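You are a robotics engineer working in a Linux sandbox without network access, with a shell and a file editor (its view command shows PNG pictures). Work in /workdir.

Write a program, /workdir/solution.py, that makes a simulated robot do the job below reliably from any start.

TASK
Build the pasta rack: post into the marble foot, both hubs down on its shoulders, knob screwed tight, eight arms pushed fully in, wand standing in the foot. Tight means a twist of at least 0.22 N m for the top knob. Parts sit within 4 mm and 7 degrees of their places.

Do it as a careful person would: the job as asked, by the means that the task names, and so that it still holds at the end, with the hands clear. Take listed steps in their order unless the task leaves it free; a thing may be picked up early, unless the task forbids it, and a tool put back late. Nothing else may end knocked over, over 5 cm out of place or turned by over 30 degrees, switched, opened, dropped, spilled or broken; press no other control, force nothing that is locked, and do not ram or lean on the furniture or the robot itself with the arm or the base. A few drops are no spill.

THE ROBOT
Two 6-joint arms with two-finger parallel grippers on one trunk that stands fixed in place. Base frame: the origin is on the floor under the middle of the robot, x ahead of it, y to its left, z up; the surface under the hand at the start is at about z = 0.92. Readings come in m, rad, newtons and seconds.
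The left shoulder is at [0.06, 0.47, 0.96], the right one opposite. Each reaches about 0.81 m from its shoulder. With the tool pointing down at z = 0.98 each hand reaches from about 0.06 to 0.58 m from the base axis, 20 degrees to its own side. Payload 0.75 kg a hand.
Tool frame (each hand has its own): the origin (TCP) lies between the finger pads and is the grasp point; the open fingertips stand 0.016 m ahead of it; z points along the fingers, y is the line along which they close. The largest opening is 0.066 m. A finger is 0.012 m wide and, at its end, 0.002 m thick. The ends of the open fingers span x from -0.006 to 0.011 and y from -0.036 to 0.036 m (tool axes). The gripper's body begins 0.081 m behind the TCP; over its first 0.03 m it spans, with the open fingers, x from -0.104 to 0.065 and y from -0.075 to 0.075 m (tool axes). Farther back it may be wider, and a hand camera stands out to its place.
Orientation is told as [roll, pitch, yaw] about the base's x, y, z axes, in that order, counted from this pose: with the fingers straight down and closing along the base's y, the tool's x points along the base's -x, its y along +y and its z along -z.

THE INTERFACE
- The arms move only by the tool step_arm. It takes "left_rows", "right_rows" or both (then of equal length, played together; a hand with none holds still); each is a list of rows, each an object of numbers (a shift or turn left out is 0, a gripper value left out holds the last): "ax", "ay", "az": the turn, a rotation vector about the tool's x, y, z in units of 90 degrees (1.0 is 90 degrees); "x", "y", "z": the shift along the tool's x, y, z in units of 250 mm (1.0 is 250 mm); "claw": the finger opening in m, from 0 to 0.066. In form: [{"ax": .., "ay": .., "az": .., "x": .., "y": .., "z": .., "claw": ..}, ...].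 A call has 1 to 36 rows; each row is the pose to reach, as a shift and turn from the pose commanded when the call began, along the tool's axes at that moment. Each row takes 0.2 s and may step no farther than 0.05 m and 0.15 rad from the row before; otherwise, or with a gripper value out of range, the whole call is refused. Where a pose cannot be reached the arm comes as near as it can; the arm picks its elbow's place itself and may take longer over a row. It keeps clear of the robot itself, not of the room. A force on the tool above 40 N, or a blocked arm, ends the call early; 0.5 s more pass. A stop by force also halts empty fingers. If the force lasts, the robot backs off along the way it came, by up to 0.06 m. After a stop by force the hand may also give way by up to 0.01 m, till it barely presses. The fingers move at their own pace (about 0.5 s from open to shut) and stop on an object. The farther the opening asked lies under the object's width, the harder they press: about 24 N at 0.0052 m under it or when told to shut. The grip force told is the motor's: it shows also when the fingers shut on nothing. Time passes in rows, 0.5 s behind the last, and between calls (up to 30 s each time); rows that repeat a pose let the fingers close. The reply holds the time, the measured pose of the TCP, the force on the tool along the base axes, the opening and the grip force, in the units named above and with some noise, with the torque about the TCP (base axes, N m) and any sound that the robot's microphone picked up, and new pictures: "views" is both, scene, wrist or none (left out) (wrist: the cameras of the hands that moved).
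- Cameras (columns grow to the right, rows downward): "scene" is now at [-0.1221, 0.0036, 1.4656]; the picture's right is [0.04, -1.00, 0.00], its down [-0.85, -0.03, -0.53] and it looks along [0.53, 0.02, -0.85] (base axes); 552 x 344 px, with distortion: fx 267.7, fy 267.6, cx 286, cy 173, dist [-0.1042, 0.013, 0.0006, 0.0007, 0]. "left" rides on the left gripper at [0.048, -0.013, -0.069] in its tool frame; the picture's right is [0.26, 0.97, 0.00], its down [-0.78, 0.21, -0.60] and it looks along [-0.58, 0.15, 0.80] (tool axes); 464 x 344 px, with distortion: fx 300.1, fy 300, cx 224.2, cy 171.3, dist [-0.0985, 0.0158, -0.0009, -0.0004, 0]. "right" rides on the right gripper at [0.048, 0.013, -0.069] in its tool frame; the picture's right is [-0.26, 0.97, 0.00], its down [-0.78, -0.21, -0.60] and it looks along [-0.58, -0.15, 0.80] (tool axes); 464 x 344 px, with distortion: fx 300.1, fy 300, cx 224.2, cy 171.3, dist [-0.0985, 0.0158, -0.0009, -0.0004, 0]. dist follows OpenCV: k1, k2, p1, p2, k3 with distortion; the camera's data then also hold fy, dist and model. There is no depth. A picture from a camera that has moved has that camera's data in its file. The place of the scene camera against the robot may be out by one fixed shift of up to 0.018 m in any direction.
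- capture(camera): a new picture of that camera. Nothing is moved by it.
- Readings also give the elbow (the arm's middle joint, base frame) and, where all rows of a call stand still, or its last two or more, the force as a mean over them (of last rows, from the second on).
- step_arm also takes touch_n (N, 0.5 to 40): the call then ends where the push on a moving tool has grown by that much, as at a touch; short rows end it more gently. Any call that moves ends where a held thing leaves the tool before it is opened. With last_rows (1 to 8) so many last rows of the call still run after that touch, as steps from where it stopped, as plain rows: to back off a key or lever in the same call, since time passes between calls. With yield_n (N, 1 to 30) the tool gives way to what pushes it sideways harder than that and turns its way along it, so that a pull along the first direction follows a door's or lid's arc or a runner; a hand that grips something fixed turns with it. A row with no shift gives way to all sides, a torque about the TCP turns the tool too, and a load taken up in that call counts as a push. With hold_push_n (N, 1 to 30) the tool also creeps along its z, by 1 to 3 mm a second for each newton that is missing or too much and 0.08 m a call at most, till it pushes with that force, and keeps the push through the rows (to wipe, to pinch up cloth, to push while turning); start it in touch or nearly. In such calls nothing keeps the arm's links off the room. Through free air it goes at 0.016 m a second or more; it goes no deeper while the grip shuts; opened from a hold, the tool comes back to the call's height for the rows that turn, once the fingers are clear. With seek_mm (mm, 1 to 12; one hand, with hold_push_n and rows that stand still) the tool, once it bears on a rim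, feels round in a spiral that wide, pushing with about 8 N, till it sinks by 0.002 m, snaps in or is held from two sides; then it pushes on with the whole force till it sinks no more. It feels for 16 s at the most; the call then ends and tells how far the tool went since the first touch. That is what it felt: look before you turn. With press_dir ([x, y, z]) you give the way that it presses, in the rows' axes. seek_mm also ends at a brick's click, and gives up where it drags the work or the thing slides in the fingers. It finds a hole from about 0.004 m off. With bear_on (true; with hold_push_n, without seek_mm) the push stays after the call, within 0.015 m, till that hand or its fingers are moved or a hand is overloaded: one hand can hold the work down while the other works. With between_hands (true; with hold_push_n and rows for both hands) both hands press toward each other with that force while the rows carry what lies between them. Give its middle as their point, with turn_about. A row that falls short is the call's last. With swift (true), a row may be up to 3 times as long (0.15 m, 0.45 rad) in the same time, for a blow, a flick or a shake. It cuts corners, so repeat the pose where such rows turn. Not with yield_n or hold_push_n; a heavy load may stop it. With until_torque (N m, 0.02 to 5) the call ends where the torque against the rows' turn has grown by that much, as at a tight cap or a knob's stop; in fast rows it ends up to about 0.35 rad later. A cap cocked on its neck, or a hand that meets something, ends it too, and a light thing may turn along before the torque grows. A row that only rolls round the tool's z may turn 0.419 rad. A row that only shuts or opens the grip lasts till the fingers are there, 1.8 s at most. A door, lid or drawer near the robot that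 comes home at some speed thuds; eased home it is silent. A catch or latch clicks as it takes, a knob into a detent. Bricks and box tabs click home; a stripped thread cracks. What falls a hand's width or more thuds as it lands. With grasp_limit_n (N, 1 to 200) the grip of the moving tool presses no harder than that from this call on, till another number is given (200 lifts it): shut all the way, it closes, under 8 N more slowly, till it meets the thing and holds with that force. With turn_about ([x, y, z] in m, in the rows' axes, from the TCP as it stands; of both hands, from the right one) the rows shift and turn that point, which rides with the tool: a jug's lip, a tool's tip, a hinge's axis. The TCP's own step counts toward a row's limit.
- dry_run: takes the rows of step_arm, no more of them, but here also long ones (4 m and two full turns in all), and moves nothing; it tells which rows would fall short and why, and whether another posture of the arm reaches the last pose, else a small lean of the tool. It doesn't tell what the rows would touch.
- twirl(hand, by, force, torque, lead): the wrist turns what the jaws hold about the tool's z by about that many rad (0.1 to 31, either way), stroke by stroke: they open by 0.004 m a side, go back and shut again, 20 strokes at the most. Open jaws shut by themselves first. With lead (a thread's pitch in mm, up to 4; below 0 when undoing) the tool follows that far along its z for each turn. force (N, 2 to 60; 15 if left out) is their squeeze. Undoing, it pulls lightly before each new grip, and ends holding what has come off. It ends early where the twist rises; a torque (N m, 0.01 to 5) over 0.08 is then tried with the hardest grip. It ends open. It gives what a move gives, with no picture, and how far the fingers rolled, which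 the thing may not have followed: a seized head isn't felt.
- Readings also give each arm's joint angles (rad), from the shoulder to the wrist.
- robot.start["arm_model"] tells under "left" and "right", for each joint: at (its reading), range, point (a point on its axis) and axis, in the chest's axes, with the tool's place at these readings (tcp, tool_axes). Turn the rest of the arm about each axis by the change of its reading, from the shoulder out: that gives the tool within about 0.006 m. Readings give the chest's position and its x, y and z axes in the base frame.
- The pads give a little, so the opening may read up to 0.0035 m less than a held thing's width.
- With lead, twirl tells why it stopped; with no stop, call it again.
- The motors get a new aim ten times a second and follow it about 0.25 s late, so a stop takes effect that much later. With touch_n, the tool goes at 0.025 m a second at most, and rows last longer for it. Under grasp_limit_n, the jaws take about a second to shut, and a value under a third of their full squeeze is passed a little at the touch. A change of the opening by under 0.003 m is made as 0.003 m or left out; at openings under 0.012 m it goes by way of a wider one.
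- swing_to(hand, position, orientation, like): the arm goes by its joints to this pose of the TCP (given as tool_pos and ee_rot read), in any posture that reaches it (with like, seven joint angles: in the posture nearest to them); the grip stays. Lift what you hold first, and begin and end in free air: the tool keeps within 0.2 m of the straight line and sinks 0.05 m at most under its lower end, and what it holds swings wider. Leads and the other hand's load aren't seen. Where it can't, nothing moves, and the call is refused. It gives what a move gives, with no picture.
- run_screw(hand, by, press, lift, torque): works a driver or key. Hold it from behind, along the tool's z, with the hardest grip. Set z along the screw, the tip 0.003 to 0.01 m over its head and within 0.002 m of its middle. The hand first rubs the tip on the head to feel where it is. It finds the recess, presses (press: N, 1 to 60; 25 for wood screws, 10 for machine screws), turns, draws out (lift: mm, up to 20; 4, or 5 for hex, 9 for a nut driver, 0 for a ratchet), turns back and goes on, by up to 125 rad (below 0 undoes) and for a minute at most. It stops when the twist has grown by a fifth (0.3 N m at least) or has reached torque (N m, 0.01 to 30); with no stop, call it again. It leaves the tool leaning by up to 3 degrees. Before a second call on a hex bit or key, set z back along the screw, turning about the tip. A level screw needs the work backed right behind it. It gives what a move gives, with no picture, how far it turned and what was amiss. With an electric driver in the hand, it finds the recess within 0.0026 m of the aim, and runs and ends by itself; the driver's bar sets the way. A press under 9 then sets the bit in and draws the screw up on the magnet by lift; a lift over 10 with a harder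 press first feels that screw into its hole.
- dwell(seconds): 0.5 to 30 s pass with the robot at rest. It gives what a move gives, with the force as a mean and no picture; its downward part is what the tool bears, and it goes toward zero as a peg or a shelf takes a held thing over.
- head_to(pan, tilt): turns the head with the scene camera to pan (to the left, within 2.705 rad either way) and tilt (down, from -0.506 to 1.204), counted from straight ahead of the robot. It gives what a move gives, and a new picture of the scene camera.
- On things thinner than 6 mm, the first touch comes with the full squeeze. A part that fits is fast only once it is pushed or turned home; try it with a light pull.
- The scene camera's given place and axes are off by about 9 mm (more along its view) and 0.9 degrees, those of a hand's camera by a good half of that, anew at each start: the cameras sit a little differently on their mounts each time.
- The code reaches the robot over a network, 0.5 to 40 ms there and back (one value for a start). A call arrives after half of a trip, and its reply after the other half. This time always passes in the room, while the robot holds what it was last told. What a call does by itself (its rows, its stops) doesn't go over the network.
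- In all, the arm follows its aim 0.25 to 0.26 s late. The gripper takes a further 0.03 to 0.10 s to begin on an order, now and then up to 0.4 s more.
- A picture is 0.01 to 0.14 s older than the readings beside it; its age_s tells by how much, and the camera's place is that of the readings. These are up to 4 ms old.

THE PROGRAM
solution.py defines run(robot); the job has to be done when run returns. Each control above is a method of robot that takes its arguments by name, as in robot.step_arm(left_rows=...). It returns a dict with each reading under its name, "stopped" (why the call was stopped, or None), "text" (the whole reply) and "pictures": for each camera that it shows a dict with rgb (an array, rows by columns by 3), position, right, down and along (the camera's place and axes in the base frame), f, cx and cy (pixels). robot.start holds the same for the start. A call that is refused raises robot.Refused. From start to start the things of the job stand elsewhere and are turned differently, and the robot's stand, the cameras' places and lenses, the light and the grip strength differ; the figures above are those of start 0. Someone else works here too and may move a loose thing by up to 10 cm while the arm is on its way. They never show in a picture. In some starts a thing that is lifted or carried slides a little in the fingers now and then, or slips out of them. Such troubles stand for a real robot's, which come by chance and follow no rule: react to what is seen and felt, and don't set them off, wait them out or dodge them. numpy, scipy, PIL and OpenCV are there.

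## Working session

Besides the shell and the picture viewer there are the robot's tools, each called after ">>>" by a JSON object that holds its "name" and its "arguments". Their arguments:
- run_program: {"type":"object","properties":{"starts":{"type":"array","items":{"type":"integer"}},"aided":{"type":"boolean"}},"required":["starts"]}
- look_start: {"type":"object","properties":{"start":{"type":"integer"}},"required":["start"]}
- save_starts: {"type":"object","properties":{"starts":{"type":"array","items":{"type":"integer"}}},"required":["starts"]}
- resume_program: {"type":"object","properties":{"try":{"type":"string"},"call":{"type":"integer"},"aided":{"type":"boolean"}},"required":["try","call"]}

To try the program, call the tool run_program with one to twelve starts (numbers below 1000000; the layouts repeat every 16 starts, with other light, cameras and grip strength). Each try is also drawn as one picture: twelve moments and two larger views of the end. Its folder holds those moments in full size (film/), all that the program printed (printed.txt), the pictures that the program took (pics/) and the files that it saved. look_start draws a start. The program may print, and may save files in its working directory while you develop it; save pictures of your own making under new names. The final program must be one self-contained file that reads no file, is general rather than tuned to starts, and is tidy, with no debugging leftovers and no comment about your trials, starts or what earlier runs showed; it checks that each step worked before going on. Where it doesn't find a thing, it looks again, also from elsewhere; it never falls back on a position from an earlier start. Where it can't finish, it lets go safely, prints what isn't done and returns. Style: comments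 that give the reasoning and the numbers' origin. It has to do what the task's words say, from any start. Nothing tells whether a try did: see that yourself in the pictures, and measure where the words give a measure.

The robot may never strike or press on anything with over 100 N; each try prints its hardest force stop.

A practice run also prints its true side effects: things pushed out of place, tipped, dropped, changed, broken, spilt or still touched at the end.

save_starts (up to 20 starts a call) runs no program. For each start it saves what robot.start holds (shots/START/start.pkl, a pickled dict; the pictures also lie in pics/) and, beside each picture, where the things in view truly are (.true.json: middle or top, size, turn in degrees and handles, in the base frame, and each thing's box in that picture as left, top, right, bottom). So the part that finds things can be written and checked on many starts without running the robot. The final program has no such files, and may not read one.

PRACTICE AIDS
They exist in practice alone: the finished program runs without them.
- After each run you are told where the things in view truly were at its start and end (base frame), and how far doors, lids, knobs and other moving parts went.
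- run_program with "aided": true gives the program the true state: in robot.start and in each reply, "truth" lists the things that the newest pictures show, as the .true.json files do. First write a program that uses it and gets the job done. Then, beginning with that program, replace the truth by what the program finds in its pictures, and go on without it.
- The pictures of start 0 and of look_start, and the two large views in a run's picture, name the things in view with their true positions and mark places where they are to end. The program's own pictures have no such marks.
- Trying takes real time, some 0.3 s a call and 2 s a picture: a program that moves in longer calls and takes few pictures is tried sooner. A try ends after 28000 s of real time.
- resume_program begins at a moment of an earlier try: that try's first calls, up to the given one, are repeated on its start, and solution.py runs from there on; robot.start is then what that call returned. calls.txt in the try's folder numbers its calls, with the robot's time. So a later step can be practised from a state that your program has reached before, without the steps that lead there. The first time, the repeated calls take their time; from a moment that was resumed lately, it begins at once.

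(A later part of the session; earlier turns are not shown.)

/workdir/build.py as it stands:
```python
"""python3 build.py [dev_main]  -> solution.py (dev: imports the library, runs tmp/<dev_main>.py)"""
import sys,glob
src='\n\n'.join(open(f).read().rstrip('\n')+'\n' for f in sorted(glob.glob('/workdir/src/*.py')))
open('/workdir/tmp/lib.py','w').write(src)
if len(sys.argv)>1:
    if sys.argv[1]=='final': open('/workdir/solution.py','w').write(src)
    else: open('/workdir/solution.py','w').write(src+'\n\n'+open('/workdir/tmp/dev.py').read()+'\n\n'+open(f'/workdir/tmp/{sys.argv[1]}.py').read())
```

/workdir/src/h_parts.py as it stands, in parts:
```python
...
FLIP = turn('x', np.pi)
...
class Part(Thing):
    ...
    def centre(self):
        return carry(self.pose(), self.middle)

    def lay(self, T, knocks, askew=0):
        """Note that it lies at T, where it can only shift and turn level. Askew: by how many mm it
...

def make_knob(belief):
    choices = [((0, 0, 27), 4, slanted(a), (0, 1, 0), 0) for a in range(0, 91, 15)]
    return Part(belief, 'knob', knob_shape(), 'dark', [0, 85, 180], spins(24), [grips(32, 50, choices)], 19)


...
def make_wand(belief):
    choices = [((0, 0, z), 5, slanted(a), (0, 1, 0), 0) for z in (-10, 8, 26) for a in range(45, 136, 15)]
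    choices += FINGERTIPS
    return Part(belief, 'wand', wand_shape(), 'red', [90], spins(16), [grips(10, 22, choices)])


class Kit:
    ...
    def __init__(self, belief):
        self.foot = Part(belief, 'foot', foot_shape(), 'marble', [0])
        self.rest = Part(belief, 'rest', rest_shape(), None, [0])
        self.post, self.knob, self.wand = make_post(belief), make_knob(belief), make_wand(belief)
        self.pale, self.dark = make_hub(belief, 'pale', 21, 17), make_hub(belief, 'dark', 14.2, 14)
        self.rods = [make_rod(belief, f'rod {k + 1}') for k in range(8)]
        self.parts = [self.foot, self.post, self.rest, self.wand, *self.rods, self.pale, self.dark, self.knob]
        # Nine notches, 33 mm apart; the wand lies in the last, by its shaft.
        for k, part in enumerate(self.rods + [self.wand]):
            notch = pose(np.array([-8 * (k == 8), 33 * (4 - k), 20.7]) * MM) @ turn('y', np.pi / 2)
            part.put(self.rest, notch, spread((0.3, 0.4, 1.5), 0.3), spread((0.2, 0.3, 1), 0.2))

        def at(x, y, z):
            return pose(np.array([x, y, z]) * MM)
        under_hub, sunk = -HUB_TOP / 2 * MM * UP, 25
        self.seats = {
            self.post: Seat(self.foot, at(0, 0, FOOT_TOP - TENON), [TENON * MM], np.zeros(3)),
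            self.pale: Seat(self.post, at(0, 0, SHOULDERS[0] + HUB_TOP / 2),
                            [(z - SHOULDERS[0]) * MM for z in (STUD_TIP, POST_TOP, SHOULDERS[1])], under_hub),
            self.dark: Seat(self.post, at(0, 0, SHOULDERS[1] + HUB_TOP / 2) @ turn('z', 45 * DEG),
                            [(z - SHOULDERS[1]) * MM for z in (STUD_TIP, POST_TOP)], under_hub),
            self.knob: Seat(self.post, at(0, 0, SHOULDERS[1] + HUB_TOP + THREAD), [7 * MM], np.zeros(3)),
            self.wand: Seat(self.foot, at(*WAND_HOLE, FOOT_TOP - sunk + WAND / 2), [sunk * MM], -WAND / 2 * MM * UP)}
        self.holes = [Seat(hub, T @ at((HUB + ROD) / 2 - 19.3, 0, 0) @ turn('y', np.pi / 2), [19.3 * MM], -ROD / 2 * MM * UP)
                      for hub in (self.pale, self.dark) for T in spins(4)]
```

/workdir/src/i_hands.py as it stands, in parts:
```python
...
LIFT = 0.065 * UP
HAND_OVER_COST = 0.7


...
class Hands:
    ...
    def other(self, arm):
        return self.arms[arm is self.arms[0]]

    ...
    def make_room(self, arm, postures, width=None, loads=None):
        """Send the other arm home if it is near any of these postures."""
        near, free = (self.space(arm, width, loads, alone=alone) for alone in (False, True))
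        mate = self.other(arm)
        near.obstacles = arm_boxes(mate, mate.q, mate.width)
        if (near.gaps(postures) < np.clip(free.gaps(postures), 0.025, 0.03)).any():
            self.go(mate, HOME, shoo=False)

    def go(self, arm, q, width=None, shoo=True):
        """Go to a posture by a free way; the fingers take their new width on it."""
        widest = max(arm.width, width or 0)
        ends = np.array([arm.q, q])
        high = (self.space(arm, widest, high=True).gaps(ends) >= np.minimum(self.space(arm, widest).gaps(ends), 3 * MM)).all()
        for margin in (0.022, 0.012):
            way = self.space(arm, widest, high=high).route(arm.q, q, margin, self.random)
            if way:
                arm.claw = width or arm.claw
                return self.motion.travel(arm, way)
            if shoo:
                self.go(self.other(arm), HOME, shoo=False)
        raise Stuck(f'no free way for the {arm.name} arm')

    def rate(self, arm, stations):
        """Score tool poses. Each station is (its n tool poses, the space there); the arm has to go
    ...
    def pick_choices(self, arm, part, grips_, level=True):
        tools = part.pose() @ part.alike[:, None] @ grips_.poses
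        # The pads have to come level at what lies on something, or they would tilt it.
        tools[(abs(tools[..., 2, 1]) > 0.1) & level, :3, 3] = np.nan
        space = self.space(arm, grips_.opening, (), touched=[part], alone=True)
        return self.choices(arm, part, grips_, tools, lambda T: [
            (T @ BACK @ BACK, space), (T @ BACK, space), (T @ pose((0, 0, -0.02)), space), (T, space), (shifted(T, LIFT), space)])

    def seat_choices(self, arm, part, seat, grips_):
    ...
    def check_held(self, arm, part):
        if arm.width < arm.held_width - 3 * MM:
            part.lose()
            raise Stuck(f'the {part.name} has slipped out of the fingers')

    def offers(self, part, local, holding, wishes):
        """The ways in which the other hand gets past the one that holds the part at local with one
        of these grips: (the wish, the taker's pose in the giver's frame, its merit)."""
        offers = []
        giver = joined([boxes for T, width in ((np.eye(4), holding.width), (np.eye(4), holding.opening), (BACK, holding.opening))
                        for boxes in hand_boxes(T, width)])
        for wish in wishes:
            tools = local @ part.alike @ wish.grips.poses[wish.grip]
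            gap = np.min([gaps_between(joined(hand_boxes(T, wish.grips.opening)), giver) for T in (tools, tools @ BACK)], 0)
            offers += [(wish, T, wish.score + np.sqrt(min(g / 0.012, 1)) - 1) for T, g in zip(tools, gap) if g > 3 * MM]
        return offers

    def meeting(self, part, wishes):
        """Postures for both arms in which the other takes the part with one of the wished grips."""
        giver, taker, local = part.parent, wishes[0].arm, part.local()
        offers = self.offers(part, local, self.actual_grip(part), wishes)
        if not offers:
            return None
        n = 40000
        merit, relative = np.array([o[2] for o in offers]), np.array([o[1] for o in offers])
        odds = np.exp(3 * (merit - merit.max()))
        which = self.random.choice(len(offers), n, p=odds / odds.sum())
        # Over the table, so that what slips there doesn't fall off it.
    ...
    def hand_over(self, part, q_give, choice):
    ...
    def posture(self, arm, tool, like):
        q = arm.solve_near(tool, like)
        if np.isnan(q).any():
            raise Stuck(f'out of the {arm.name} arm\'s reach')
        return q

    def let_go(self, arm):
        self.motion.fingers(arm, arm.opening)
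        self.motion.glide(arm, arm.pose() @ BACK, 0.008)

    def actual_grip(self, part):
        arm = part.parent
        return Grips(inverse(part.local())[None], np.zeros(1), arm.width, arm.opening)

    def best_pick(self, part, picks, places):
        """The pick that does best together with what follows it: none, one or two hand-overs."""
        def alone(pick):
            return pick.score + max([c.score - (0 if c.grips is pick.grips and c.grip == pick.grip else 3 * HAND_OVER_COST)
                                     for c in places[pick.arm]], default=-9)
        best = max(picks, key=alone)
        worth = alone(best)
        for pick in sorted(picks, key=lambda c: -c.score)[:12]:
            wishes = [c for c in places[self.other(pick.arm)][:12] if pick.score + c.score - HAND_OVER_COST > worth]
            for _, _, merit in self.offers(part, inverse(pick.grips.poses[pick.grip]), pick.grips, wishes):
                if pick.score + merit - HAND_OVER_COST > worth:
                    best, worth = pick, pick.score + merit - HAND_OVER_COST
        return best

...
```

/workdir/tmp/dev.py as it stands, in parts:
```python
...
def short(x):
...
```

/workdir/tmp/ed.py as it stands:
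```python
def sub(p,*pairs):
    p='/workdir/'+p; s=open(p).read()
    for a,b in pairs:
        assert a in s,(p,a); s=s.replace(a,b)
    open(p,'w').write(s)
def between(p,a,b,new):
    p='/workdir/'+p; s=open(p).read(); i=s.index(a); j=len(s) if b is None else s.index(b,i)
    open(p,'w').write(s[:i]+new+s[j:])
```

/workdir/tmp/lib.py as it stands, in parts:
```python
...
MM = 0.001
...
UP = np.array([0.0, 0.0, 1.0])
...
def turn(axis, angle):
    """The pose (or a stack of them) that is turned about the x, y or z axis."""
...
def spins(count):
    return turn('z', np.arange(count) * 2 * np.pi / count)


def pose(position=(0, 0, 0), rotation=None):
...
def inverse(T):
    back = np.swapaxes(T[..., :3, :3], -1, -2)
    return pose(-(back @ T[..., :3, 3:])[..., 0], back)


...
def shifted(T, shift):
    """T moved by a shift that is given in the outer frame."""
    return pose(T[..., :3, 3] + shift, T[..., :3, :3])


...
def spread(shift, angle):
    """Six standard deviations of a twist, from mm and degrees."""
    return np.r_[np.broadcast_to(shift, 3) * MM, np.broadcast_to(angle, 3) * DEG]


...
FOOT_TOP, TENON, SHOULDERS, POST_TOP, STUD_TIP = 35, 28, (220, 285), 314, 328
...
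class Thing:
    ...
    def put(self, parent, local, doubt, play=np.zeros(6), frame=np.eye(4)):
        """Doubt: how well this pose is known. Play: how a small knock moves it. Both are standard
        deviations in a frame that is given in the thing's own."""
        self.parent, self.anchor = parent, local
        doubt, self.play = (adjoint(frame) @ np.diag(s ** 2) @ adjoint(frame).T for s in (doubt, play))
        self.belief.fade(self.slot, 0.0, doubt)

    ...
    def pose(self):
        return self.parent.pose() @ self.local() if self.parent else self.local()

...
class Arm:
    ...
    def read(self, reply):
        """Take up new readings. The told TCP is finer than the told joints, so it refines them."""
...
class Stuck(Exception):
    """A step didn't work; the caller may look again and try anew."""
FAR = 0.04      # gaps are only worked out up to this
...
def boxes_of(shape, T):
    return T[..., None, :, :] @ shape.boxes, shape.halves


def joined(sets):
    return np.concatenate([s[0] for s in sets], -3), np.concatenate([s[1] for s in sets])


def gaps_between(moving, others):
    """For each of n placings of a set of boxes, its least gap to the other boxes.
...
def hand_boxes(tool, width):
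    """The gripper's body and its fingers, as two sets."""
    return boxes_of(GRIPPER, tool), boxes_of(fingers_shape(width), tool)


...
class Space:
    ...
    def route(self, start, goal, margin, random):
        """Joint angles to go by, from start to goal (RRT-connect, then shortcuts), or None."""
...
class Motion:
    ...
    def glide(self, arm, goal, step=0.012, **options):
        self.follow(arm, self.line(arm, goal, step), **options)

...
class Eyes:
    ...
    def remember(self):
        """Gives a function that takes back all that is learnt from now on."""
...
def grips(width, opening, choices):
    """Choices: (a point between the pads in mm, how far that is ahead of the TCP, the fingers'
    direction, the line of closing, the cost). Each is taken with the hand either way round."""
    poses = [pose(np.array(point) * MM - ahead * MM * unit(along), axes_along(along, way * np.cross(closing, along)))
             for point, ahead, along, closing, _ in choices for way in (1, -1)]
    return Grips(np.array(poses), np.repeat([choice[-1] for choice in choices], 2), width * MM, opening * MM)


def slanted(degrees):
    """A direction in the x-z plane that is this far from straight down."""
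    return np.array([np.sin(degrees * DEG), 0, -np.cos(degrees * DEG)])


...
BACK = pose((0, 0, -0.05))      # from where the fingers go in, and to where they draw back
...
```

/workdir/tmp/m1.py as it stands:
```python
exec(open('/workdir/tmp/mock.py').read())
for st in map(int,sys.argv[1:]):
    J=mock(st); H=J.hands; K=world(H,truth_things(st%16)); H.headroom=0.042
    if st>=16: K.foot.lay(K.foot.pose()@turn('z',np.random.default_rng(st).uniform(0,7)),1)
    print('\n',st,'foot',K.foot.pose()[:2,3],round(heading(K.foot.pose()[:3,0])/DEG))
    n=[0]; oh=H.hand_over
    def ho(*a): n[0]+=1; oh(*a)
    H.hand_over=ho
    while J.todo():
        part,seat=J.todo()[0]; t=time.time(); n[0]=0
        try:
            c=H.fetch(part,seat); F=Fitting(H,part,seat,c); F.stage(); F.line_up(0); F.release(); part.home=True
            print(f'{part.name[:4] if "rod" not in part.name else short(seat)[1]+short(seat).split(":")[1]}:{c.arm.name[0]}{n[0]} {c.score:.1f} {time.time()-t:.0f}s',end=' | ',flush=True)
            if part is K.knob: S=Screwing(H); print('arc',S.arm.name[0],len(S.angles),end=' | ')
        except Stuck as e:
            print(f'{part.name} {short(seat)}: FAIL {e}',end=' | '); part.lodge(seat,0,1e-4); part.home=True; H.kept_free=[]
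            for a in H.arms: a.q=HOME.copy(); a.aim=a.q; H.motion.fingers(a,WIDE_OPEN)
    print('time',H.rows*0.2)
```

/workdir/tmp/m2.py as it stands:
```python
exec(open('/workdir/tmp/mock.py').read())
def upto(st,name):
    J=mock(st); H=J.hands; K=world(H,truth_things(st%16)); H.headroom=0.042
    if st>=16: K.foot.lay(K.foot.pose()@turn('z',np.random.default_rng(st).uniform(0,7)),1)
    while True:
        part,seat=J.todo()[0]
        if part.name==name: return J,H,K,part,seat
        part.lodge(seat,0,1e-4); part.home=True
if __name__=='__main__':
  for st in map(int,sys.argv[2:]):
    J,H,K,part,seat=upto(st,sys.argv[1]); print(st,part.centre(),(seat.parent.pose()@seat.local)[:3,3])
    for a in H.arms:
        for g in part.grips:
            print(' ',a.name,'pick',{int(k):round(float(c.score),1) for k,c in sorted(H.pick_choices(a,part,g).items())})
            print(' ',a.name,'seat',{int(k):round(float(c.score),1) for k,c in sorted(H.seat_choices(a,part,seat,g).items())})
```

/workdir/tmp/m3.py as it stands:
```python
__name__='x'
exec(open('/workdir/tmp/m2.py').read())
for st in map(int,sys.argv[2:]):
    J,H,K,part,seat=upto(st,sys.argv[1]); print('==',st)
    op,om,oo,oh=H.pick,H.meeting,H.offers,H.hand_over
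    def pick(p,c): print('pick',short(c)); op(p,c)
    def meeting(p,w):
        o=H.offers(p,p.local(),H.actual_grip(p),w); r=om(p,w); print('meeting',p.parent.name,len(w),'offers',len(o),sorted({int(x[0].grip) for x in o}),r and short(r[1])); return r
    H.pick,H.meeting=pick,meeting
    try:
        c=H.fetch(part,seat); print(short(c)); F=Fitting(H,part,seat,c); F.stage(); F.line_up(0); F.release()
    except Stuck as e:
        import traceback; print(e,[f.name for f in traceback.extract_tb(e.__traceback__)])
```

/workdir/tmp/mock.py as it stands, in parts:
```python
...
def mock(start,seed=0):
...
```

```bash
cd /workdir && cat > tmp/m4.py <<'EOF'
exec(open('/workdir/tmp/mock.py').read())
al=spins(24)
def gap(g,t,op=44):
    G=grips(31,op,[g]).poses; T=grips(31,op,[t]).poses; out=[]
    for a in G:
        giver=joined([b for X,w in((np.eye(4),0.031),(np.eye(4),op*MM),(BACK,op*MM)) for b in hand_boxes(X,w)])
        for b in T:
            tools=inverse(a)@al@b
            out.append(np.min([gaps_between(joined(hand_boxes(X,w)),giver) for X,w in((tools,op*MM),(tools,0.031),(tools@BACK,op*MM))],0).max())
    return np.round(np.array(out)*1e3).astype(int)
for zg,ag in((27,4),(30,9),(31,11)):
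  for zt,at in((27,4),(25,9),(23,9)):
    print(zg,ag,zt,at,' '.join(f'{sg}/{stt}:{gap(((0,0,zg),ag,slanted(sg),(0,1,0),0),((0,0,zt),at,slanted(stt),(0,1,0),0)).max()}' for sg in(0,15,30,45,60) for stt in(75,90)))
EOF
python3 tmp/m4.py
```

```text
27 4 27 4 0/75:-9 0/90:-1 15/75:-10 15/90:-4 30/75:-10 30/90:-10 45/75:-10 45/90:-10 60/75:-10 60/90:-10
27 4 25 9 0/75:-9 0/90:-1 15/75:-8 15/90:-4 30/75:-8 30/90:-8 45/75:-8 45/90:-7 60/75:-8 60/90:-6
27 4 23 9 0/75:-9 0/90:-1 15/75:-8 15/90:-3 30/75:-8 30/90:-7 45/75:-8 45/90:-6 60/75:-7 60/90:-5
30 9 27 4 0/75:-9 0/90:-1 15/75:-6 15/90:-3 30/75:-5 30/90:-5 45/75:-6 45/90:-5 60/75:-6 60/90:-5
30 9 25 9 0/75:-5 0/90:-1 15/75:-5 15/90:-1 30/75:-5 30/90:-4 45/75:-5 45/90:-5 60/75:-5 60/90:-5
30 9 23 9 0/75:-5 0/90:-1 15/75:-5 15/90:0 30/75:-5 30/90:-4 45/75:-5 45/90:-5 60/75:-5 60/90:-5
31 11 27 4 0/75:-8 0/90:-1 15/75:-6 15/90:-2 30/75:-5 30/90:-4 45/75:-5 45/90:-5 60/75:-5 60/90:-5
31 11 25 9 0/75:-5 0/90:0 15/75:-5 15/90:1 30/75:-5 30/90:-3 45/75:-5 45/90:-5 60/75:-5 60/90:-5
31 11 23 9 0/75:-5 0/90:2 15/75:-5 15/90:1 30/75:-5 30/90:-3 45/75:-5 45/90:-5 60/75:-5 60/90:-5
```

```bash
cd /workdir && cat > tmp/e1.py <<'EOF'
exec(open('/workdir/tmp/ed.py').read())
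sub('src/i_hands.py',
("""            gap = np.min([gaps_between(joined(hand_boxes(T, wish.grips.opening)), giver) for T in (tools, tools @ BACK)], 0)
            offers += [(wish, T, wish.score + np.sqrt(min(g / 0.012, 1)) - 1) for T, g in zip(tools, gap) if g > 3 * MM]
""","""            gap = np.full(len(tools), FAR)
            for T, width in ((np.eye(4), wish.grips.width), (np.eye(4), wish.grips.opening), (BACK, wish.grips.opening)):
                if (gap > 0).any():
                    gap[gap > 0] = np.minimum(gap[gap > 0], gaps_between(joined(hand_boxes(tools[gap > 0] @ T, width)), giver))
            offers += [(wish, T, wish.score + np.sqrt(min(g / 0.012, 1)) - 1) for T, g in zip(tools, gap) if g > 3 * MM]
"""),
("""        for margin in (0.022, 0.012):
            way = self.space(arm, widest, high=high).route(arm.q, q, margin, self.random)
""","""        for margin in (0.022, 0.012, 0.006):
            way = self.space(arm, widest, high=high and margin > 0.02).route(arm.q, q, margin, self.random)
"""),
("HAND_OVER_COST = 0.7\n","HAND_OVER_COST, PUT_DOWN_COST = 0.7, 2.0      # against scores of 1 (barely) to 3 (with ease)\n"))
between('src/i_hands.py',"    def best_pick(",None,'''    def best_pick(self, part, places):
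        """The pick that does best together with what follows it: seating, a hand-over or a new pick."""
        def value(pick):
            return pick.score + max(c.score - PUT_DOWN_COST * (c.arm is not pick.arm or c.grips is not pick.grips or c.grip != pick.grip)
                                    for c in places)
        picks = [c for arm in self.arms for g in part.grips for c in self.pick_choices(arm, part, g).values()]
        best = max(picks, key=value, default=None)
        worth = value(best) if best else -np.inf
        for pick in sorted(picks, key=lambda c: -c.score)[:12]:
            wishes = [c for c in places if c.arm is not pick.arm and pick.score + c.score - HAND_OVER_COST > worth][:20]
            for _, _, merit in self.offers(part, inverse(pick.grips.poses[pick.grip]), pick.grips, wishes):
                if pick.score + merit - HAND_OVER_COST > worth:
                    best, worth = pick, pick.score + merit - HAND_OVER_COST
        return best, worth

    def put_down(self, part, places=()):
        """Lay a part down; if it is still to go to one of these places, where it is best picked for that."""
        arm, local, n = part.parent, part.local(), 300
        spots = pose(self.random.uniform((0.3, -0.5, 0), (0.48, 0.5, 0), (n, 3))) @ turn('z', self.random.uniform(0, 2 * np.pi, n))
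        options = []
        for support, lying in [self.kit.perches(part)] + [(None, spots @ resting) for resting in part.restings[:2]]:
            others = [boxes_of(t.shape, t.pose()) for t in self.things if t.known and t not in (part, support)]
            lying = lying[gaps_between(boxes_of(part.shape, lying), joined(others)) > 0.015]
            lying = (lying[:, None] @ part.alike).reshape(-1, 4, 4)
            lying = self.random.permutation(lying)[:1000]
            tools, space = lying @ inverse(local), self.space(arm, arm.opening, (), alone=True)
            index, q, score = self.rate(arm, [(shifted(tools, LIFT), space), (tools, space), (tools @ BACK, space)])
            for k in np.argsort(-score)[:40:8]:
                take_back = self.eyes.remember()
                part.lay(lying[index[k]], 1)
                options.append((score[k] + 0.3 * bool(support) + (self.best_pick(part, places)[1] if places else 0), lying[index[k]], q[k]))
                take_back()
        if not options:
            raise Stuck(f'no place to put the {part.name} down')
        _, T, q = max(options, key=lambda option: option[0])
        self.make_room(arm, np.array([q, self.posture(arm, T @ inverse(local), q)]))
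        self.go(arm, q)
        self.check_held(arm, part)
        self.motion.glide(arm, shifted(T @ inverse(part.local()), 8 * MM * UP), hold=1)
        self.motion.glide(arm, shifted(T @ inverse(part.local()), -1.5 * MM * UP), 0.003, hold=1, learn=0)
        part.lay(T, 2)
        self.let_go(arm)

    def fetch(self, part, seat):
        """Get the part into a hand that can put it in its seat. Gives the choice for that."""
        places = sorted((c for arm in self.arms for g in part.grips for c in self.seat_choices(arm, part, seat, g).values()),
                        key=lambda c: -c.score)
        if not places:
            raise Stuck(f'neither hand reaches the seat of the {part.name}')
        for changes in range(4):
            if part.parent not in self.arms:
                choice, _ = self.best_pick(part, places)
                if not choice:
                    raise Stuck(f'neither hand can take the {part.name}')
                self.pick(part, choice)
            own = self.seat_choices(part.parent, part, seat, self.actual_grip(part)).get(0)
            least = own.score + HAND_OVER_COST + 0.3 + changes if own else -np.inf
            meeting = self.meeting(part, [c for c in places if c.arm is not part.parent and c.score > least][:30])
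            if meeting:
                self.hand_over(part, *meeting)
            elif own:
                return own
            else:
                self.put_down(part, places)
        raise Stuck(f'no grip to put the {part.name} in with')
''')
sub('src/i_hands.py',("giver, taker, local = part.parent, wishes[0].arm, part.local()","giver, taker, local = part.parent, self.other(part.parent), part.local()"))
sub('src/h_parts.py',
("""        for k, part in enumerate(self.rods + [self.wand]):
            notch = pose(np.array([-8 * (k == 8), 33 * (4 - k), 20.7]) * MM) @ turn('y', np.pi / 2)
            part.put(self.rest, notch, spread((0.3, 0.4, 1.5), 0.3), spread((0.2, 0.3, 1), 0.2))
""","""        self.notches = pose([(0, 33 * (4 - k) * MM, 20.7 * MM) for k in range(9)]) @ turn('y', np.pi / 2)
        for part, notch in zip(self.rods + [self.wand], self.notches):
            part.put(self.rest, notch @ pose(-8 * MM * UP * (part is self.wand)), spread((0.3, 0.4, 1.5), 0.3), spread((0.2, 0.3, 1), 0.2))
"""),
("""                      for hub in (self.pale, self.dark) for T in spins(4)]
""","""                      for hub in (self.pale, self.dark) for T in spins(4)]

    def perches(self, part):
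        \"\"\"Where a part can be gripped from lower down than on the table: (on what, its poses there).\"\"\"
        if part is self.knob and self.foot.known:
            return self.foot, self.foot.pose() @ spins(24) @ pose((0.055, 0, FOOT_TOP * MM))
        if part in self.rods + [self.wand] and self.rest.known:
            return self.rest, self.rest.pose() @ np.concatenate([self.notches, self.notches @ FLIP]) @ pose(-8 * MM * UP * (part is self.wand))
        return None, np.zeros((0, 4, 4))
"""),
("for z in (-10, 8, 26) for a in range(45, 136, 15)]","for z in (-45, -10, 8, 26) for a in range(45, 136, 15)]"),
("for a in range(0, 91, 15)]\n    return Part(belief, 'knob'","for a in (0, 15, 30, 45, 58, 66, 74, 81, 90)]\n    return Part(belief, 'knob'"))
sub('tmp/m3.py',("print('meeting'","w and print('meeting'"),("    H.pick,H.meeting=pick,meeting","""    od=H.put_down
    def pd(p,pl): t=time.time(); od(p,pl); print('put down',p.centre(),round(time.time()-t))
    H.pick,H.meeting,H.put_down=pick,meeting,pd"""))
EOF
python3 tmp/e1.py; python3 build.py; export OMP_NUM_THREADS=1; python3 tmp/m3.py knob 1 3 2 9 13 > tmp/a.txt 2>&1 & python3 tmp/m3.py wand 1 2 5 6 0; wait; cat tmp/a.txt
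```

```text
== 1
pick <right w10 g6 s2.8>
meeting right 6 offers 48 [19, 20, 48, 49, 60, 61] <left w10 g48 s1.5>
<left w8 g0 s1.6>
== 2
pick <right w10 g6 s2.8>
meeting right 14 offers 120 [18, 19, 20, 32, 33, 34, 46, 47, 48, 49, 50, 58, 60, 61] <left w10 g34 s1.7>
<left w8 g0 s1.9>
== 5
pick <right w10 g34 s2.8>
<right w8 g0 s2.2>
== 6
pick <right w10 g6 s2.8>
meeting right 10 offers 88 [19, 20, 32, 33, 46, 47, 48, 49, 60, 61] <left w10 g32 s1.8>
<left w8 g0 s1.9>
== 0
pick <right w10 g48 s2.2>
<right w8 g0 s1.6>
== 1
pick <left w32 g4 s2.8>
meeting left 8 offers 0 [] None
put down [0.45 0.14 0.94] 4
pick <left w32 g4 s3.0>
meeting left 8 offers 0 [] None
put down [0.47 0.17 0.94] 4
pick <left w32 g4 s3.0>
meeting left 8 offers 0 [] None
put down [0.46 0.17 0.94] 4
pick <left w32 g4 s3.0>
meeting left 8 offers 0 [] None
put down [0.46 0.19 0.94] 4
no grip to put the knob in with ['<module>', 'fetch']
== 3
pick <left w32 g2 s2.9>
meeting left 10 offers 0 [] None
put down [0.4  0.32 0.94] 5
pick <left w32 g2 s3.0>
meeting left 10 offers 0 [] None
put down [0.37 0.31 0.94] 5
pick <left w32 g2 s3.0>
meeting left 10 offers 0 [] None
put down [0.36 0.31 0.94] 5
pick <left w32 g2 s3.0>
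meeting left 10 offers 0 [] None
put down [0.36 0.31 0.94] 5
no grip to put the knob in with ['<module>', 'fetch']
== 2
pick <left w32 g2 s2.9>
meeting left 8 offers 0 [] None
put down [0.39 0.46 0.94] 4
pick <left w32 g2 s3.0>
meeting left 8 offers 0 [] None
put down [0.38 0.43 0.94] 4
pick <left w32 g2 s3.0>
meeting left 8 offers 0 [] None
put down [0.39 0.42 0.94] 4
pick <left w32 g2 s3.0>
meeting left 8 offers 0 [] None
put down [0.41 0.42 0.94] 4
no grip to put the knob in with ['<module>', 'fetch']
== 9
pick <left w32 g2 s2.9>
meeting left 8 offers 0 [] None
put down [0.42 0.44 0.94] 4
pick <left w32 g2 s3.0>
meeting left 8 offers 0 [] None
put down [0.43 0.43 0.94] 4
pick <left w32 g2 s3.0>
meeting left 8 offers 0 [] None
put down [0.44 0.45 0.94] 4
pick <left w32 g2 s3.0>
meeting left 8 offers 0 [] None
put down [0.44 0.47 0.94] 4
no grip to put the knob in with ['<module>', 'fetch']
== 13
pick <left w32 g8 s2.4>
meeting left 8 offers 0 [] None
<left w30 g0 s1.4>
```

```bash
cd /workdir && cat > tmp/m4.py <<'EOF'
__name__='x'
exec(open('/workdir/tmp/m2.py').read())
J,H,K,part,seat=upto(3,'knob')
places=sorted((c for arm in H.arms for g in part.grips for c in H.seat_choices(arm,part,seat,g).values()),key=lambda c:-c.score); print(short(places[:8]))
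for T in K.perches(part)[1][::3]:
    part.lay(T,1); b,w=H.best_pick(part,places); print(T[:2,3],short(b),round(w,1),{int(k):round(float(c.score),1) for k,c in sorted(H.pick_choices(H.arms[0],part,part.grips[0]).items())})
EOF
python3 tmp/m4.py
```

```text
[<right w32 g12 s2.6> <left w32 g12 s2.6> <right w32 g14 s2.6> <right w32 g16 s2.6> <right w32 g10 s2.6> <left w32 g14 s2.6> <right w32 g17 s2.6> <left w32 g16 s2.5>]
[0.39 0.04] <left w32 g12 s2.8> 5.3 {5: 2.0, 6: 2.3, 7: 2.8, 8: 2.8, 9: 2.8, 10: 2.8, 12: 2.8, 14: 2.3}
[0.36 0.02] <left w32 g12 s2.7> 5.3 {7: 2.5, 8: 2.8, 9: 2.7, 10: 2.8, 12: 2.7, 14: 2.3}
[ 0.34 -0.02] <right w32 g10 s2.7> 5.2 {5: 1.8, 6: 2.2, 7: 2.7, 8: 2.7, 9: 2.7, 10: 2.7, 12: 2.6, 14: 2.2}
[ 0.36 -0.05] <right w32 g10 s2.7> 5.2 {7: 1.8, 8: 2.5, 9: 2.5, 10: 2.5, 12: 2.5, 14: 2.2}
[ 0.4  -0.07] <right w32 g10 s2.1> 4.7 {}
[ 0.44 -0.05] <right w32 g10 s2.4> 4.9 {}
[ 0.45 -0.01] None -inf {}
[0.43 0.03] <left w32 g12 s2.8> 5.3 {7: 2.5, 8: 2.8, 9: 2.7, 10: 2.8, 12: 2.8, 14: 2.3}
```

```bash
cd /workdir && cat > tmp/e1.py <<'EOF'
exec(open('/workdir/tmp/ed.py').read())
sub('src/h_parts.py',("""def make_knob(belief):
    choices = [((0, 0, 27), 4, slanted(a), (0, 1, 0), 0) for a in""","""def make_knob(belief):
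    \"\"\"The post's top is mostly only reached with fingers 65 degrees or more from straight down, at which
    the hand would hit the table. So it is first stood on the foot, which takes 45 degrees.\"\"\"
    choices = [((0, 0, 27), 4, slanted(a), (0, 1, 0), max(45 - a, 0) / 40) for a in"""))
EOF
python3 tmp/e1.py; python3 build.py; export OMP_NUM_THREADS=1; (timeout 560 python3 tmp/m1.py 0 1 2 3 4 5 6 7 16 17 18 19 > tmp/a.txt 2>&1 & timeout 560 python3 tmp/m1.py 8 9 10 11 12 13 14 15 20 21 22 23 > tmp/b.txt 2>&1; wait; cat tmp/a.txt tmp/b.txt | grep -v '^$')
```

```text
 0 foot [0.38 0.  ] 16
post:l0 2.0 1s | pale:r1 2.3 1s | dark:r1 2.7 1s | knob:l0 1.7 1s | arc l 23 | d61:l1 2.4 3s | p16:l1 2.4 2s | p106:r0 2.4 1s | d-29:r0 2.5 1s | d151:r0 2.5 1s | p-74:r0 2.5 1s | p-164:r0 2.3 1s | d-119:r0 0.9 1s | wand:l1 1.6 5s | time 535.4
 1 foot [ 0.43 -0.01] 66
post:l0 2.1 1s | pale:r1 2.3 1s | dark:r1 2.3 2s | knob:l0 2.7 6s | arc r 20 | p66:l1 2.5 3s | d21:l1 2.3 2s | d111:r0 2.2 3s | p-24:r0 2.4 1s | p156:r0 2.5 1s | d-69:r0 2.4 1s | d-159:r0 2.2 1s | p-114:r0 1.8 1s | wand:l1 1.6 6s | time 577.3000000000001
 2 foot [ 0.43 -0.03] -97
post:l0 2.0 1s | pale:r1 2.3 1s | dark:r1 2.7 1s | knob:l0 2.7 6s | arc r 23 | d38:l1 2.3 2s | p83:l1 2.5 3s | p-7:r0 2.5 1s | d128:r0 2.4 1s | d-52:r0 2.6 1s | p173:r0 2.1 1s | p-97:r0 2.1 1s | d-142:r0 2.0 2s | wand:l1 1.9 3s | time 589.2
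 3 foot [ 0.4  -0.01] 94
post:l0 2.0 1s | pale:r1 2.4 1s | dark:r1 2.6 1s | knob:l0 2.7 6s | arc r 23 | d49:l1 2.6 2s | p4:r0 2.4 2s | p94:r0 1.8 3s | d-41:r0 2.5 1s | d139:r0 2.5 1s | p-86:r0 2.6 1s | p-176:r0 2.3 1s | d-131:l1 2.4 2s | wand:l1 2.0 6s | time 598.8000000000001
 4 foot [0.38 0.  ] 97
post:l0 2.0 1s | pale:r1 2.3 1s | dark:r1 2.6 1s | knob:l0 2.0 1s | arc l 23 | d52:l1 2.4 2s | p7:r0 2.4 1s | p97:r0 1.9 3s | d-38:r0 2.5 1s | d142:r0 2.5 1s | p-83:r0 2.5 1s | p-173:r0 2.3 1s | d-128:r0 1.2 1s | wand:l1 2.3 2s | time 513.6
 5 foot [0.4  0.01] -155
post:l0 2.1 1s | pale:r1 2.3 1s | dark:r1 2.7 1s | knob:l0 2.6 5s | arc l 22 | p25:l1 2.3 2s | d70:l1 2.5 3s | d-20:r0 2.5 1s | p115:r0 2.5 1s | p-65:r0 2.4 1s | d160:r0 2.4 1s | d-110:r0 2.1 1s | p-155:r0 2.2 1s | wand:r0 2.2 4s | time 552.9
 6 foot [0.42 0.  ] 86
post:l0 2.1 1s | pale:r1 2.4 1s | dark:r1 2.7 1s | knob:l0 2.7 5s | arc l 20 | d41:l1 2.5 2s | p86:l1 2.6 2s | p-4:r0 2.5 1s | d131:r0 2.4 1s | d-49:r0 2.5 1s | p176:r0 2.5 1s | p-94:r0 2.2 1s | d-139:r0 1.8 1s | wand:l1 1.9 4s | time 586.1
 7 foot [ 0.37 -0.01] 102
post:l0 2.0 1s | pale:r1 2.4 2s | dark:r1 2.7 1s | knob:l0 1.8 1s | arc r 26 | d57:l1 2.5 2s | p12:r0 2.5 1s | p102:r0 2.4 1s | d-33:r0 2.5 1s | d147:r0 2.5 1s | p-78:r0 2.5 1s | p-168:r0 2.3 1s | d-123:l1 1.7 4s | wand:l1 2.3 6s | time 576.0
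 16 foot [0.38 0.  ] -117
post:l0 2.0 1s | pale:r1 2.3 1s | dark:r1 2.4 1s | knob:l0 1.8 1s | arc l 24 | p63:l1 2.6 3s | d18:l1 2.5 2s | d108:r0 2.4 1s | p-27:r0 2.5 1s | p153:r0 2.5 1s | d-72:r0 2.4 1s | d-162:r0 2.3 4s | p-117:r0 1.7 1s | wand:r0 2.2 2s | time 549.0
 17 foot [ 0.43 -0.01] 45
post:l0 1.8 1s | pale:r1 2.4 1s | dark:r1 2.3 2s | knob:l0 2.7 6s | arc r 20 | p45:l1 2.4 2s | d90:l1 2.5 3s | d-0:r0 1.8 1s | p135:r0 2.4 2s | p-45:r0 2.5 1s | d180:r0 2.5 1s | d-90:r0 2.3 1s | p-135:l1 2.5 3s | wand:r0 1.6 4s | time 587.1
 18 foot [ 0.43 -0.03] 63
post:l0 2.0 1s | pale:r1 2.2 1s | dark:r1 2.3 1s | knob:l0 2.6 6s | arc r 22 | p63:l1 2.3 2s | d18:l1 1.8 2s | d108:r0 2.2 2s | p-27:r0 2.0 1s | p153:r0 2.1 1s | d-72:r0 2.2 1s | d-162:r0 2.2 1s | p-117:r0 1.5 1s | wand:l1 1.7 5s | time 611.4
 19 foot [ 0.4  -0.01] -97
post:l0 2.0 1s | pale:r1 2.3 1s | dark:r1 2.7 1s | knob:l0 2.7 5s | arc r 23 | d38:l1 2.5 2s | p83:l1 2.5 2s | p-7:r0 2.4 1s | d128:r0 2.3 1s | d-52:r0 2.4 1s | p173:r0 2.5 1s | p-97:r0 2.3 1s | d-142:r0 1.9 1s | wand:r0 2.2 1s | time 555.3000000000001
 8 foot [0.4  0.01] -69
post:l0 2.1 1s | pale:r1 2.3 1s | dark:r1 2.6 2s | knob:l0 2.7 5s | arc l 23 | d66:l1 2.6 2s | p21:l1 2.6 3s | p111:r0 2.5 2s | d-24:r0 2.5 1s | d156:r0 2.4 1s | p-69:r0 2.3 1s | p-159:r0 2.3 1s | d-114:r0 1.8 1s | wand:r0 1.6 1s | time 561.6
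 9 foot [ 0.41 -0.  ] -157
post:l0 2.1 1s | pale:r1 2.2 2s | dark:r1 2.7 1s | knob:l0 2.7 6s | arc r 20 | p23:l1 2.6 2s | d68:l1 2.4 3s | d-22:r0 2.4 1s | p113:r0 2.2 2s | p-67:r0 2.3 1s | d158:r0 2.5 2s | d-112:r0 1.8 1s | p-157:r0 2.3 1s | wand:r0 2.1 3s | time 537.1
 10 foot [ 0.43 -0.03] 2
post:l0 2.0 1s | pale:r1 2.3 1s | dark:r1 2.7 1s | knob:l0 2.7 5s | arc r 21 | d47:l1 2.4 3s | p2:r0 2.4 1s | p92:l1 2.4 2s | d-43:r0 2.6 1s | d137:r0 2.4 1s | p-88:r0 2.5 1s | p-178:r0 2.3 1s | d-133:l1 1.9 2s | wand:r0 1.6 4s | time 560.5
 11 foot [0.42 0.02] -106
post:l0 2.0 1s | pale:r1 2.2 2s | dark:r1 2.6 1s | knob:l0 2.7 5s | arc l 22 | d29:l1 2.5 2s | p74:l1 2.4 4s | p-16:r0 2.3 1s | d119:r0 2.2 1s | d-61:r0 2.4 1s | p164:r0 2.5 1s | p-106:r0 2.1 1s | d-151:r0 2.1 1s | wand:r0 2.2 2s | time 557.2
 12 foot [ 0.46 -0.02] 82
post:l0 2.0 0s | pale:r1 2.4 1s | dark:r1 2.7 1s | knob:r0 2.6 5s | arc r 18 | d37:l1 2.5 2s | p82:l1 2.6 2s | p-8:r0 2.3 2s | d127:r0 2.4 1s | d-53:r0 2.5 1s | p172:r0 2.5 1s | p-98:r0 2.1 1s | d-143:r0 1.7 1s | wand @foot:0: FAIL the wand is not where it was | time 568.2
 13 foot [ 0.37 -0.01] 50
post:l0 2.1 1s | pale:r1 2.2 1s | dark:r1 2.4 1s | knob:l0 1.4 1s | arc r 24 | p50:l1 2.4 3s | d5:r0 2.4 1s | d95:l1 2.4 4s | p-40:r0 2.5 1s | p140:r0 2.4 1s | d-85:r0 2.4 1s | d-175:r0 2.4 1s | p-130:l1 2.4 2s | wand:r0 1.6 4s | time 558.1
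 14 foot [ 0.41 -0.04] -93
post:l0 2.0 1s | pale:r1 2.3 1s | dark:r1 2.7 1s | knob:l0 2.6 6s | arc r 25 | d42:l1 2.3 2s | p87:l1 2.6 3s | p-3:r0 2.4 1s | d132:r0 2.4 1s | d-48:r0 2.3 1s | p177:r0 2.5 2s | p-93:r0 2.2 1s | d-138:r0 1.9 1s | wand:r0 2.2 1s | time 530.1
 15 foot [ 0.41 -0.  ] -101
post:l0 2.1 1s | pale:r1 2.3 1s | dark:r1 2.7 1s | knob:l0 2.5 1s | arc l 21 | d34:l1 2.6 2s | p79:l1 2.5 2s | p-11:r0 2.3 1s | d124:r0 2.2 1s | d-56:r0 2.6 1s | p169:r0 2.4 1s | p-101:r0 2.1 1s | d-146:r0 2.1 1s | wand:r0 2.3 2s | time 543.6
 20 foot [0.38 0.  ] -151
post:l0 2.1 1s | pale:r1 2.3 1s | dark:r1 2.7 1s | knob:l0 1.9 1s | arc l 23 | p29:l1 2.5 2s | d74:l1 2.6 3s | d-16:r0 2.5 1s | p119:r0 2.3 1s | p-61:r0 2.3 1s | d164:r0 2.4 2s | d-106:r0 2.1 1s | p-151:r0 2.1 3s | wand:r0 1.8 6s | time 542.5
 21 foot [0.4  0.01] 158
post:l0 2.0 1s | pale:r1 2.2 1s | dark:r1 2.3 1s | knob:l0 2.7 6s | arc l 22 | d23:l1 2.4 2s | p68:l1 2.5 2s | p-22:r0 2.3 1s | d113:r0 2.3 1s | d-67:r0 2.4 1s | p158:r0 2.4 1s | p-112:r0 2.1 1s | d-157:r0 2.1 2s | wand:l1 2.1 5s | time 578.3000000000001
 22 foot [0.42 0.  ] -127
post:l0 2.0 1s | pale:r1 2.3 1s | dark:r1 2.3 1s | knob:l0 2.7 5s | arc l 19 | p53:l1 2.5 2s | d8:l1 1.8 1s | d98:l1 2.6 3s | p-37:r0 2.5 1s | p143:r0 2.4 1s | d-82:r0 2.4 1s | d-172:r0 2.3 1s | p-127:l1 2.5 5s | wand:r0 2.2 2s | time 580.5
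 23 foot [ 0.37 -0.01] 20
post:l0 2.1 1s | pale:r1 2.3 1s | dark:r1 2.7 1s | knob:l0 2.0 1s | arc r 25 | d65:l1 2.5 2s | p20:l1 2.5 2s | p110:r0 2.2 1s | d-25:r0 2.5 1s | d155:r0 2.5 1s | p-70:r0 2.5 1s | p-160:r0 2.3 1s | d-115:r0 1.5 1s | wand:r0 1.6 3s | time 535.8000000000001
```

```bash
cd /workdir && python3 build.py full
```

```text
(no output)
```

>>> {"name": "run_program", "arguments": {"starts": [0], "aided": true}}

```text
start 0: the program ran to its end; ended at 2032 s after 1177 calls; force stops 0; side effects: none; picture: runs/020_start0/film.png
truly, at the start (base frame, m): marble foot middle [0.381, 0.0, 0.937], turned 16.0 degrees; rack post middle [0.311, 0.324, 0.933], turned 93.0 degrees; pale hub middle [0.433, 0.272, 0.935], turned 66.0 degrees; dark hub middle [0.415, 0.155, 0.935], turned -67.0 degrees; rack arm middle [0.354, -0.142, 0.941], turned 12.0 degrees; rack arm middle [0.36, -0.175, 0.941], turned 12.0 degrees; rack arm middle [0.367, -0.207, 0.941], turned 12.0 degrees; rack arm middle [0.373, -0.239, 0.941], turned 12.0 degrees; rack arm middle [0.38, -0.272, 0.941], turned 12.0 degrees; rack arm middle [0.387, -0.304, 0.941], turned 12.0 degrees; rack arm middle [0.393, -0.336, 0.941], turned 12.0 degrees; rack arm middle [0.4, -0.369, 0.941], turned 12.0 degrees; red wand middle [0.399, -0.402, 0.941], turned -78.0 degrees; top knob middle [0.378, 0.397, 0.939], turned 126.0 degrees; notched rest middle [0.38, -0.273, 0.93], turned -78.0 degrees; water jug middle [0.62, -0.32, 1.0], turned -90.0 degrees
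truly, at the end (base frame, m): marble foot middle [0.381, 0.0, 0.937], turned 16.0 degrees; rack post middle [0.381, 0.0, 1.091], turned 106.0 degrees; pale hub middle [0.382, 0.001, 1.162], turned -74.0 degrees; dark hub middle [0.381, 0.0, 1.227], turned 63.0 degrees; rack arm middle [0.421, 0.073, 1.224], turned -119.0 degrees; rack arm middle [0.358, 0.08, 1.159], turned -74.0 degrees; rack arm middle [0.455, -0.041, 1.223], turned -30.0 degrees; rack arm middle [0.309, 0.04, 1.224], turned -30.0 degrees; rack arm middle [0.405, -0.079, 1.159], turned 106.0 degrees; rack arm middle [0.302, -0.023, 1.158], turned -164.0 degrees; rack arm middle [0.341, -0.072, 1.224], turned 60.0 degrees; red wand middle [0.448, -0.034, 1.009], turned -2.0 degrees; top knob middle [0.381, 0.0, 1.261], turned 12.0 degrees; notched rest middle [0.38, -0.272, 0.93], turned -79.0 degrees; tumbler middle [0.58, -0.46, 0.968], turned 176.0 degrees; cup middle [0.584, -0.59, 0.957], turned 180.0 degrees
truly, parts that move: kitchen scale tare button slides from 0 (shut) to 2 (open) mm: -0 at the start, -0 to -0 on the way, -0 at the end; peninsula top drawer slides from 0 (shut) to 395 (open) mm: 0 at the start, 0 to 0 on the way, 0 at the end
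The knob held against 0.32 N m.
calls 1177 pictures 197 sim 2032s cpu 136s wall 3054s
```

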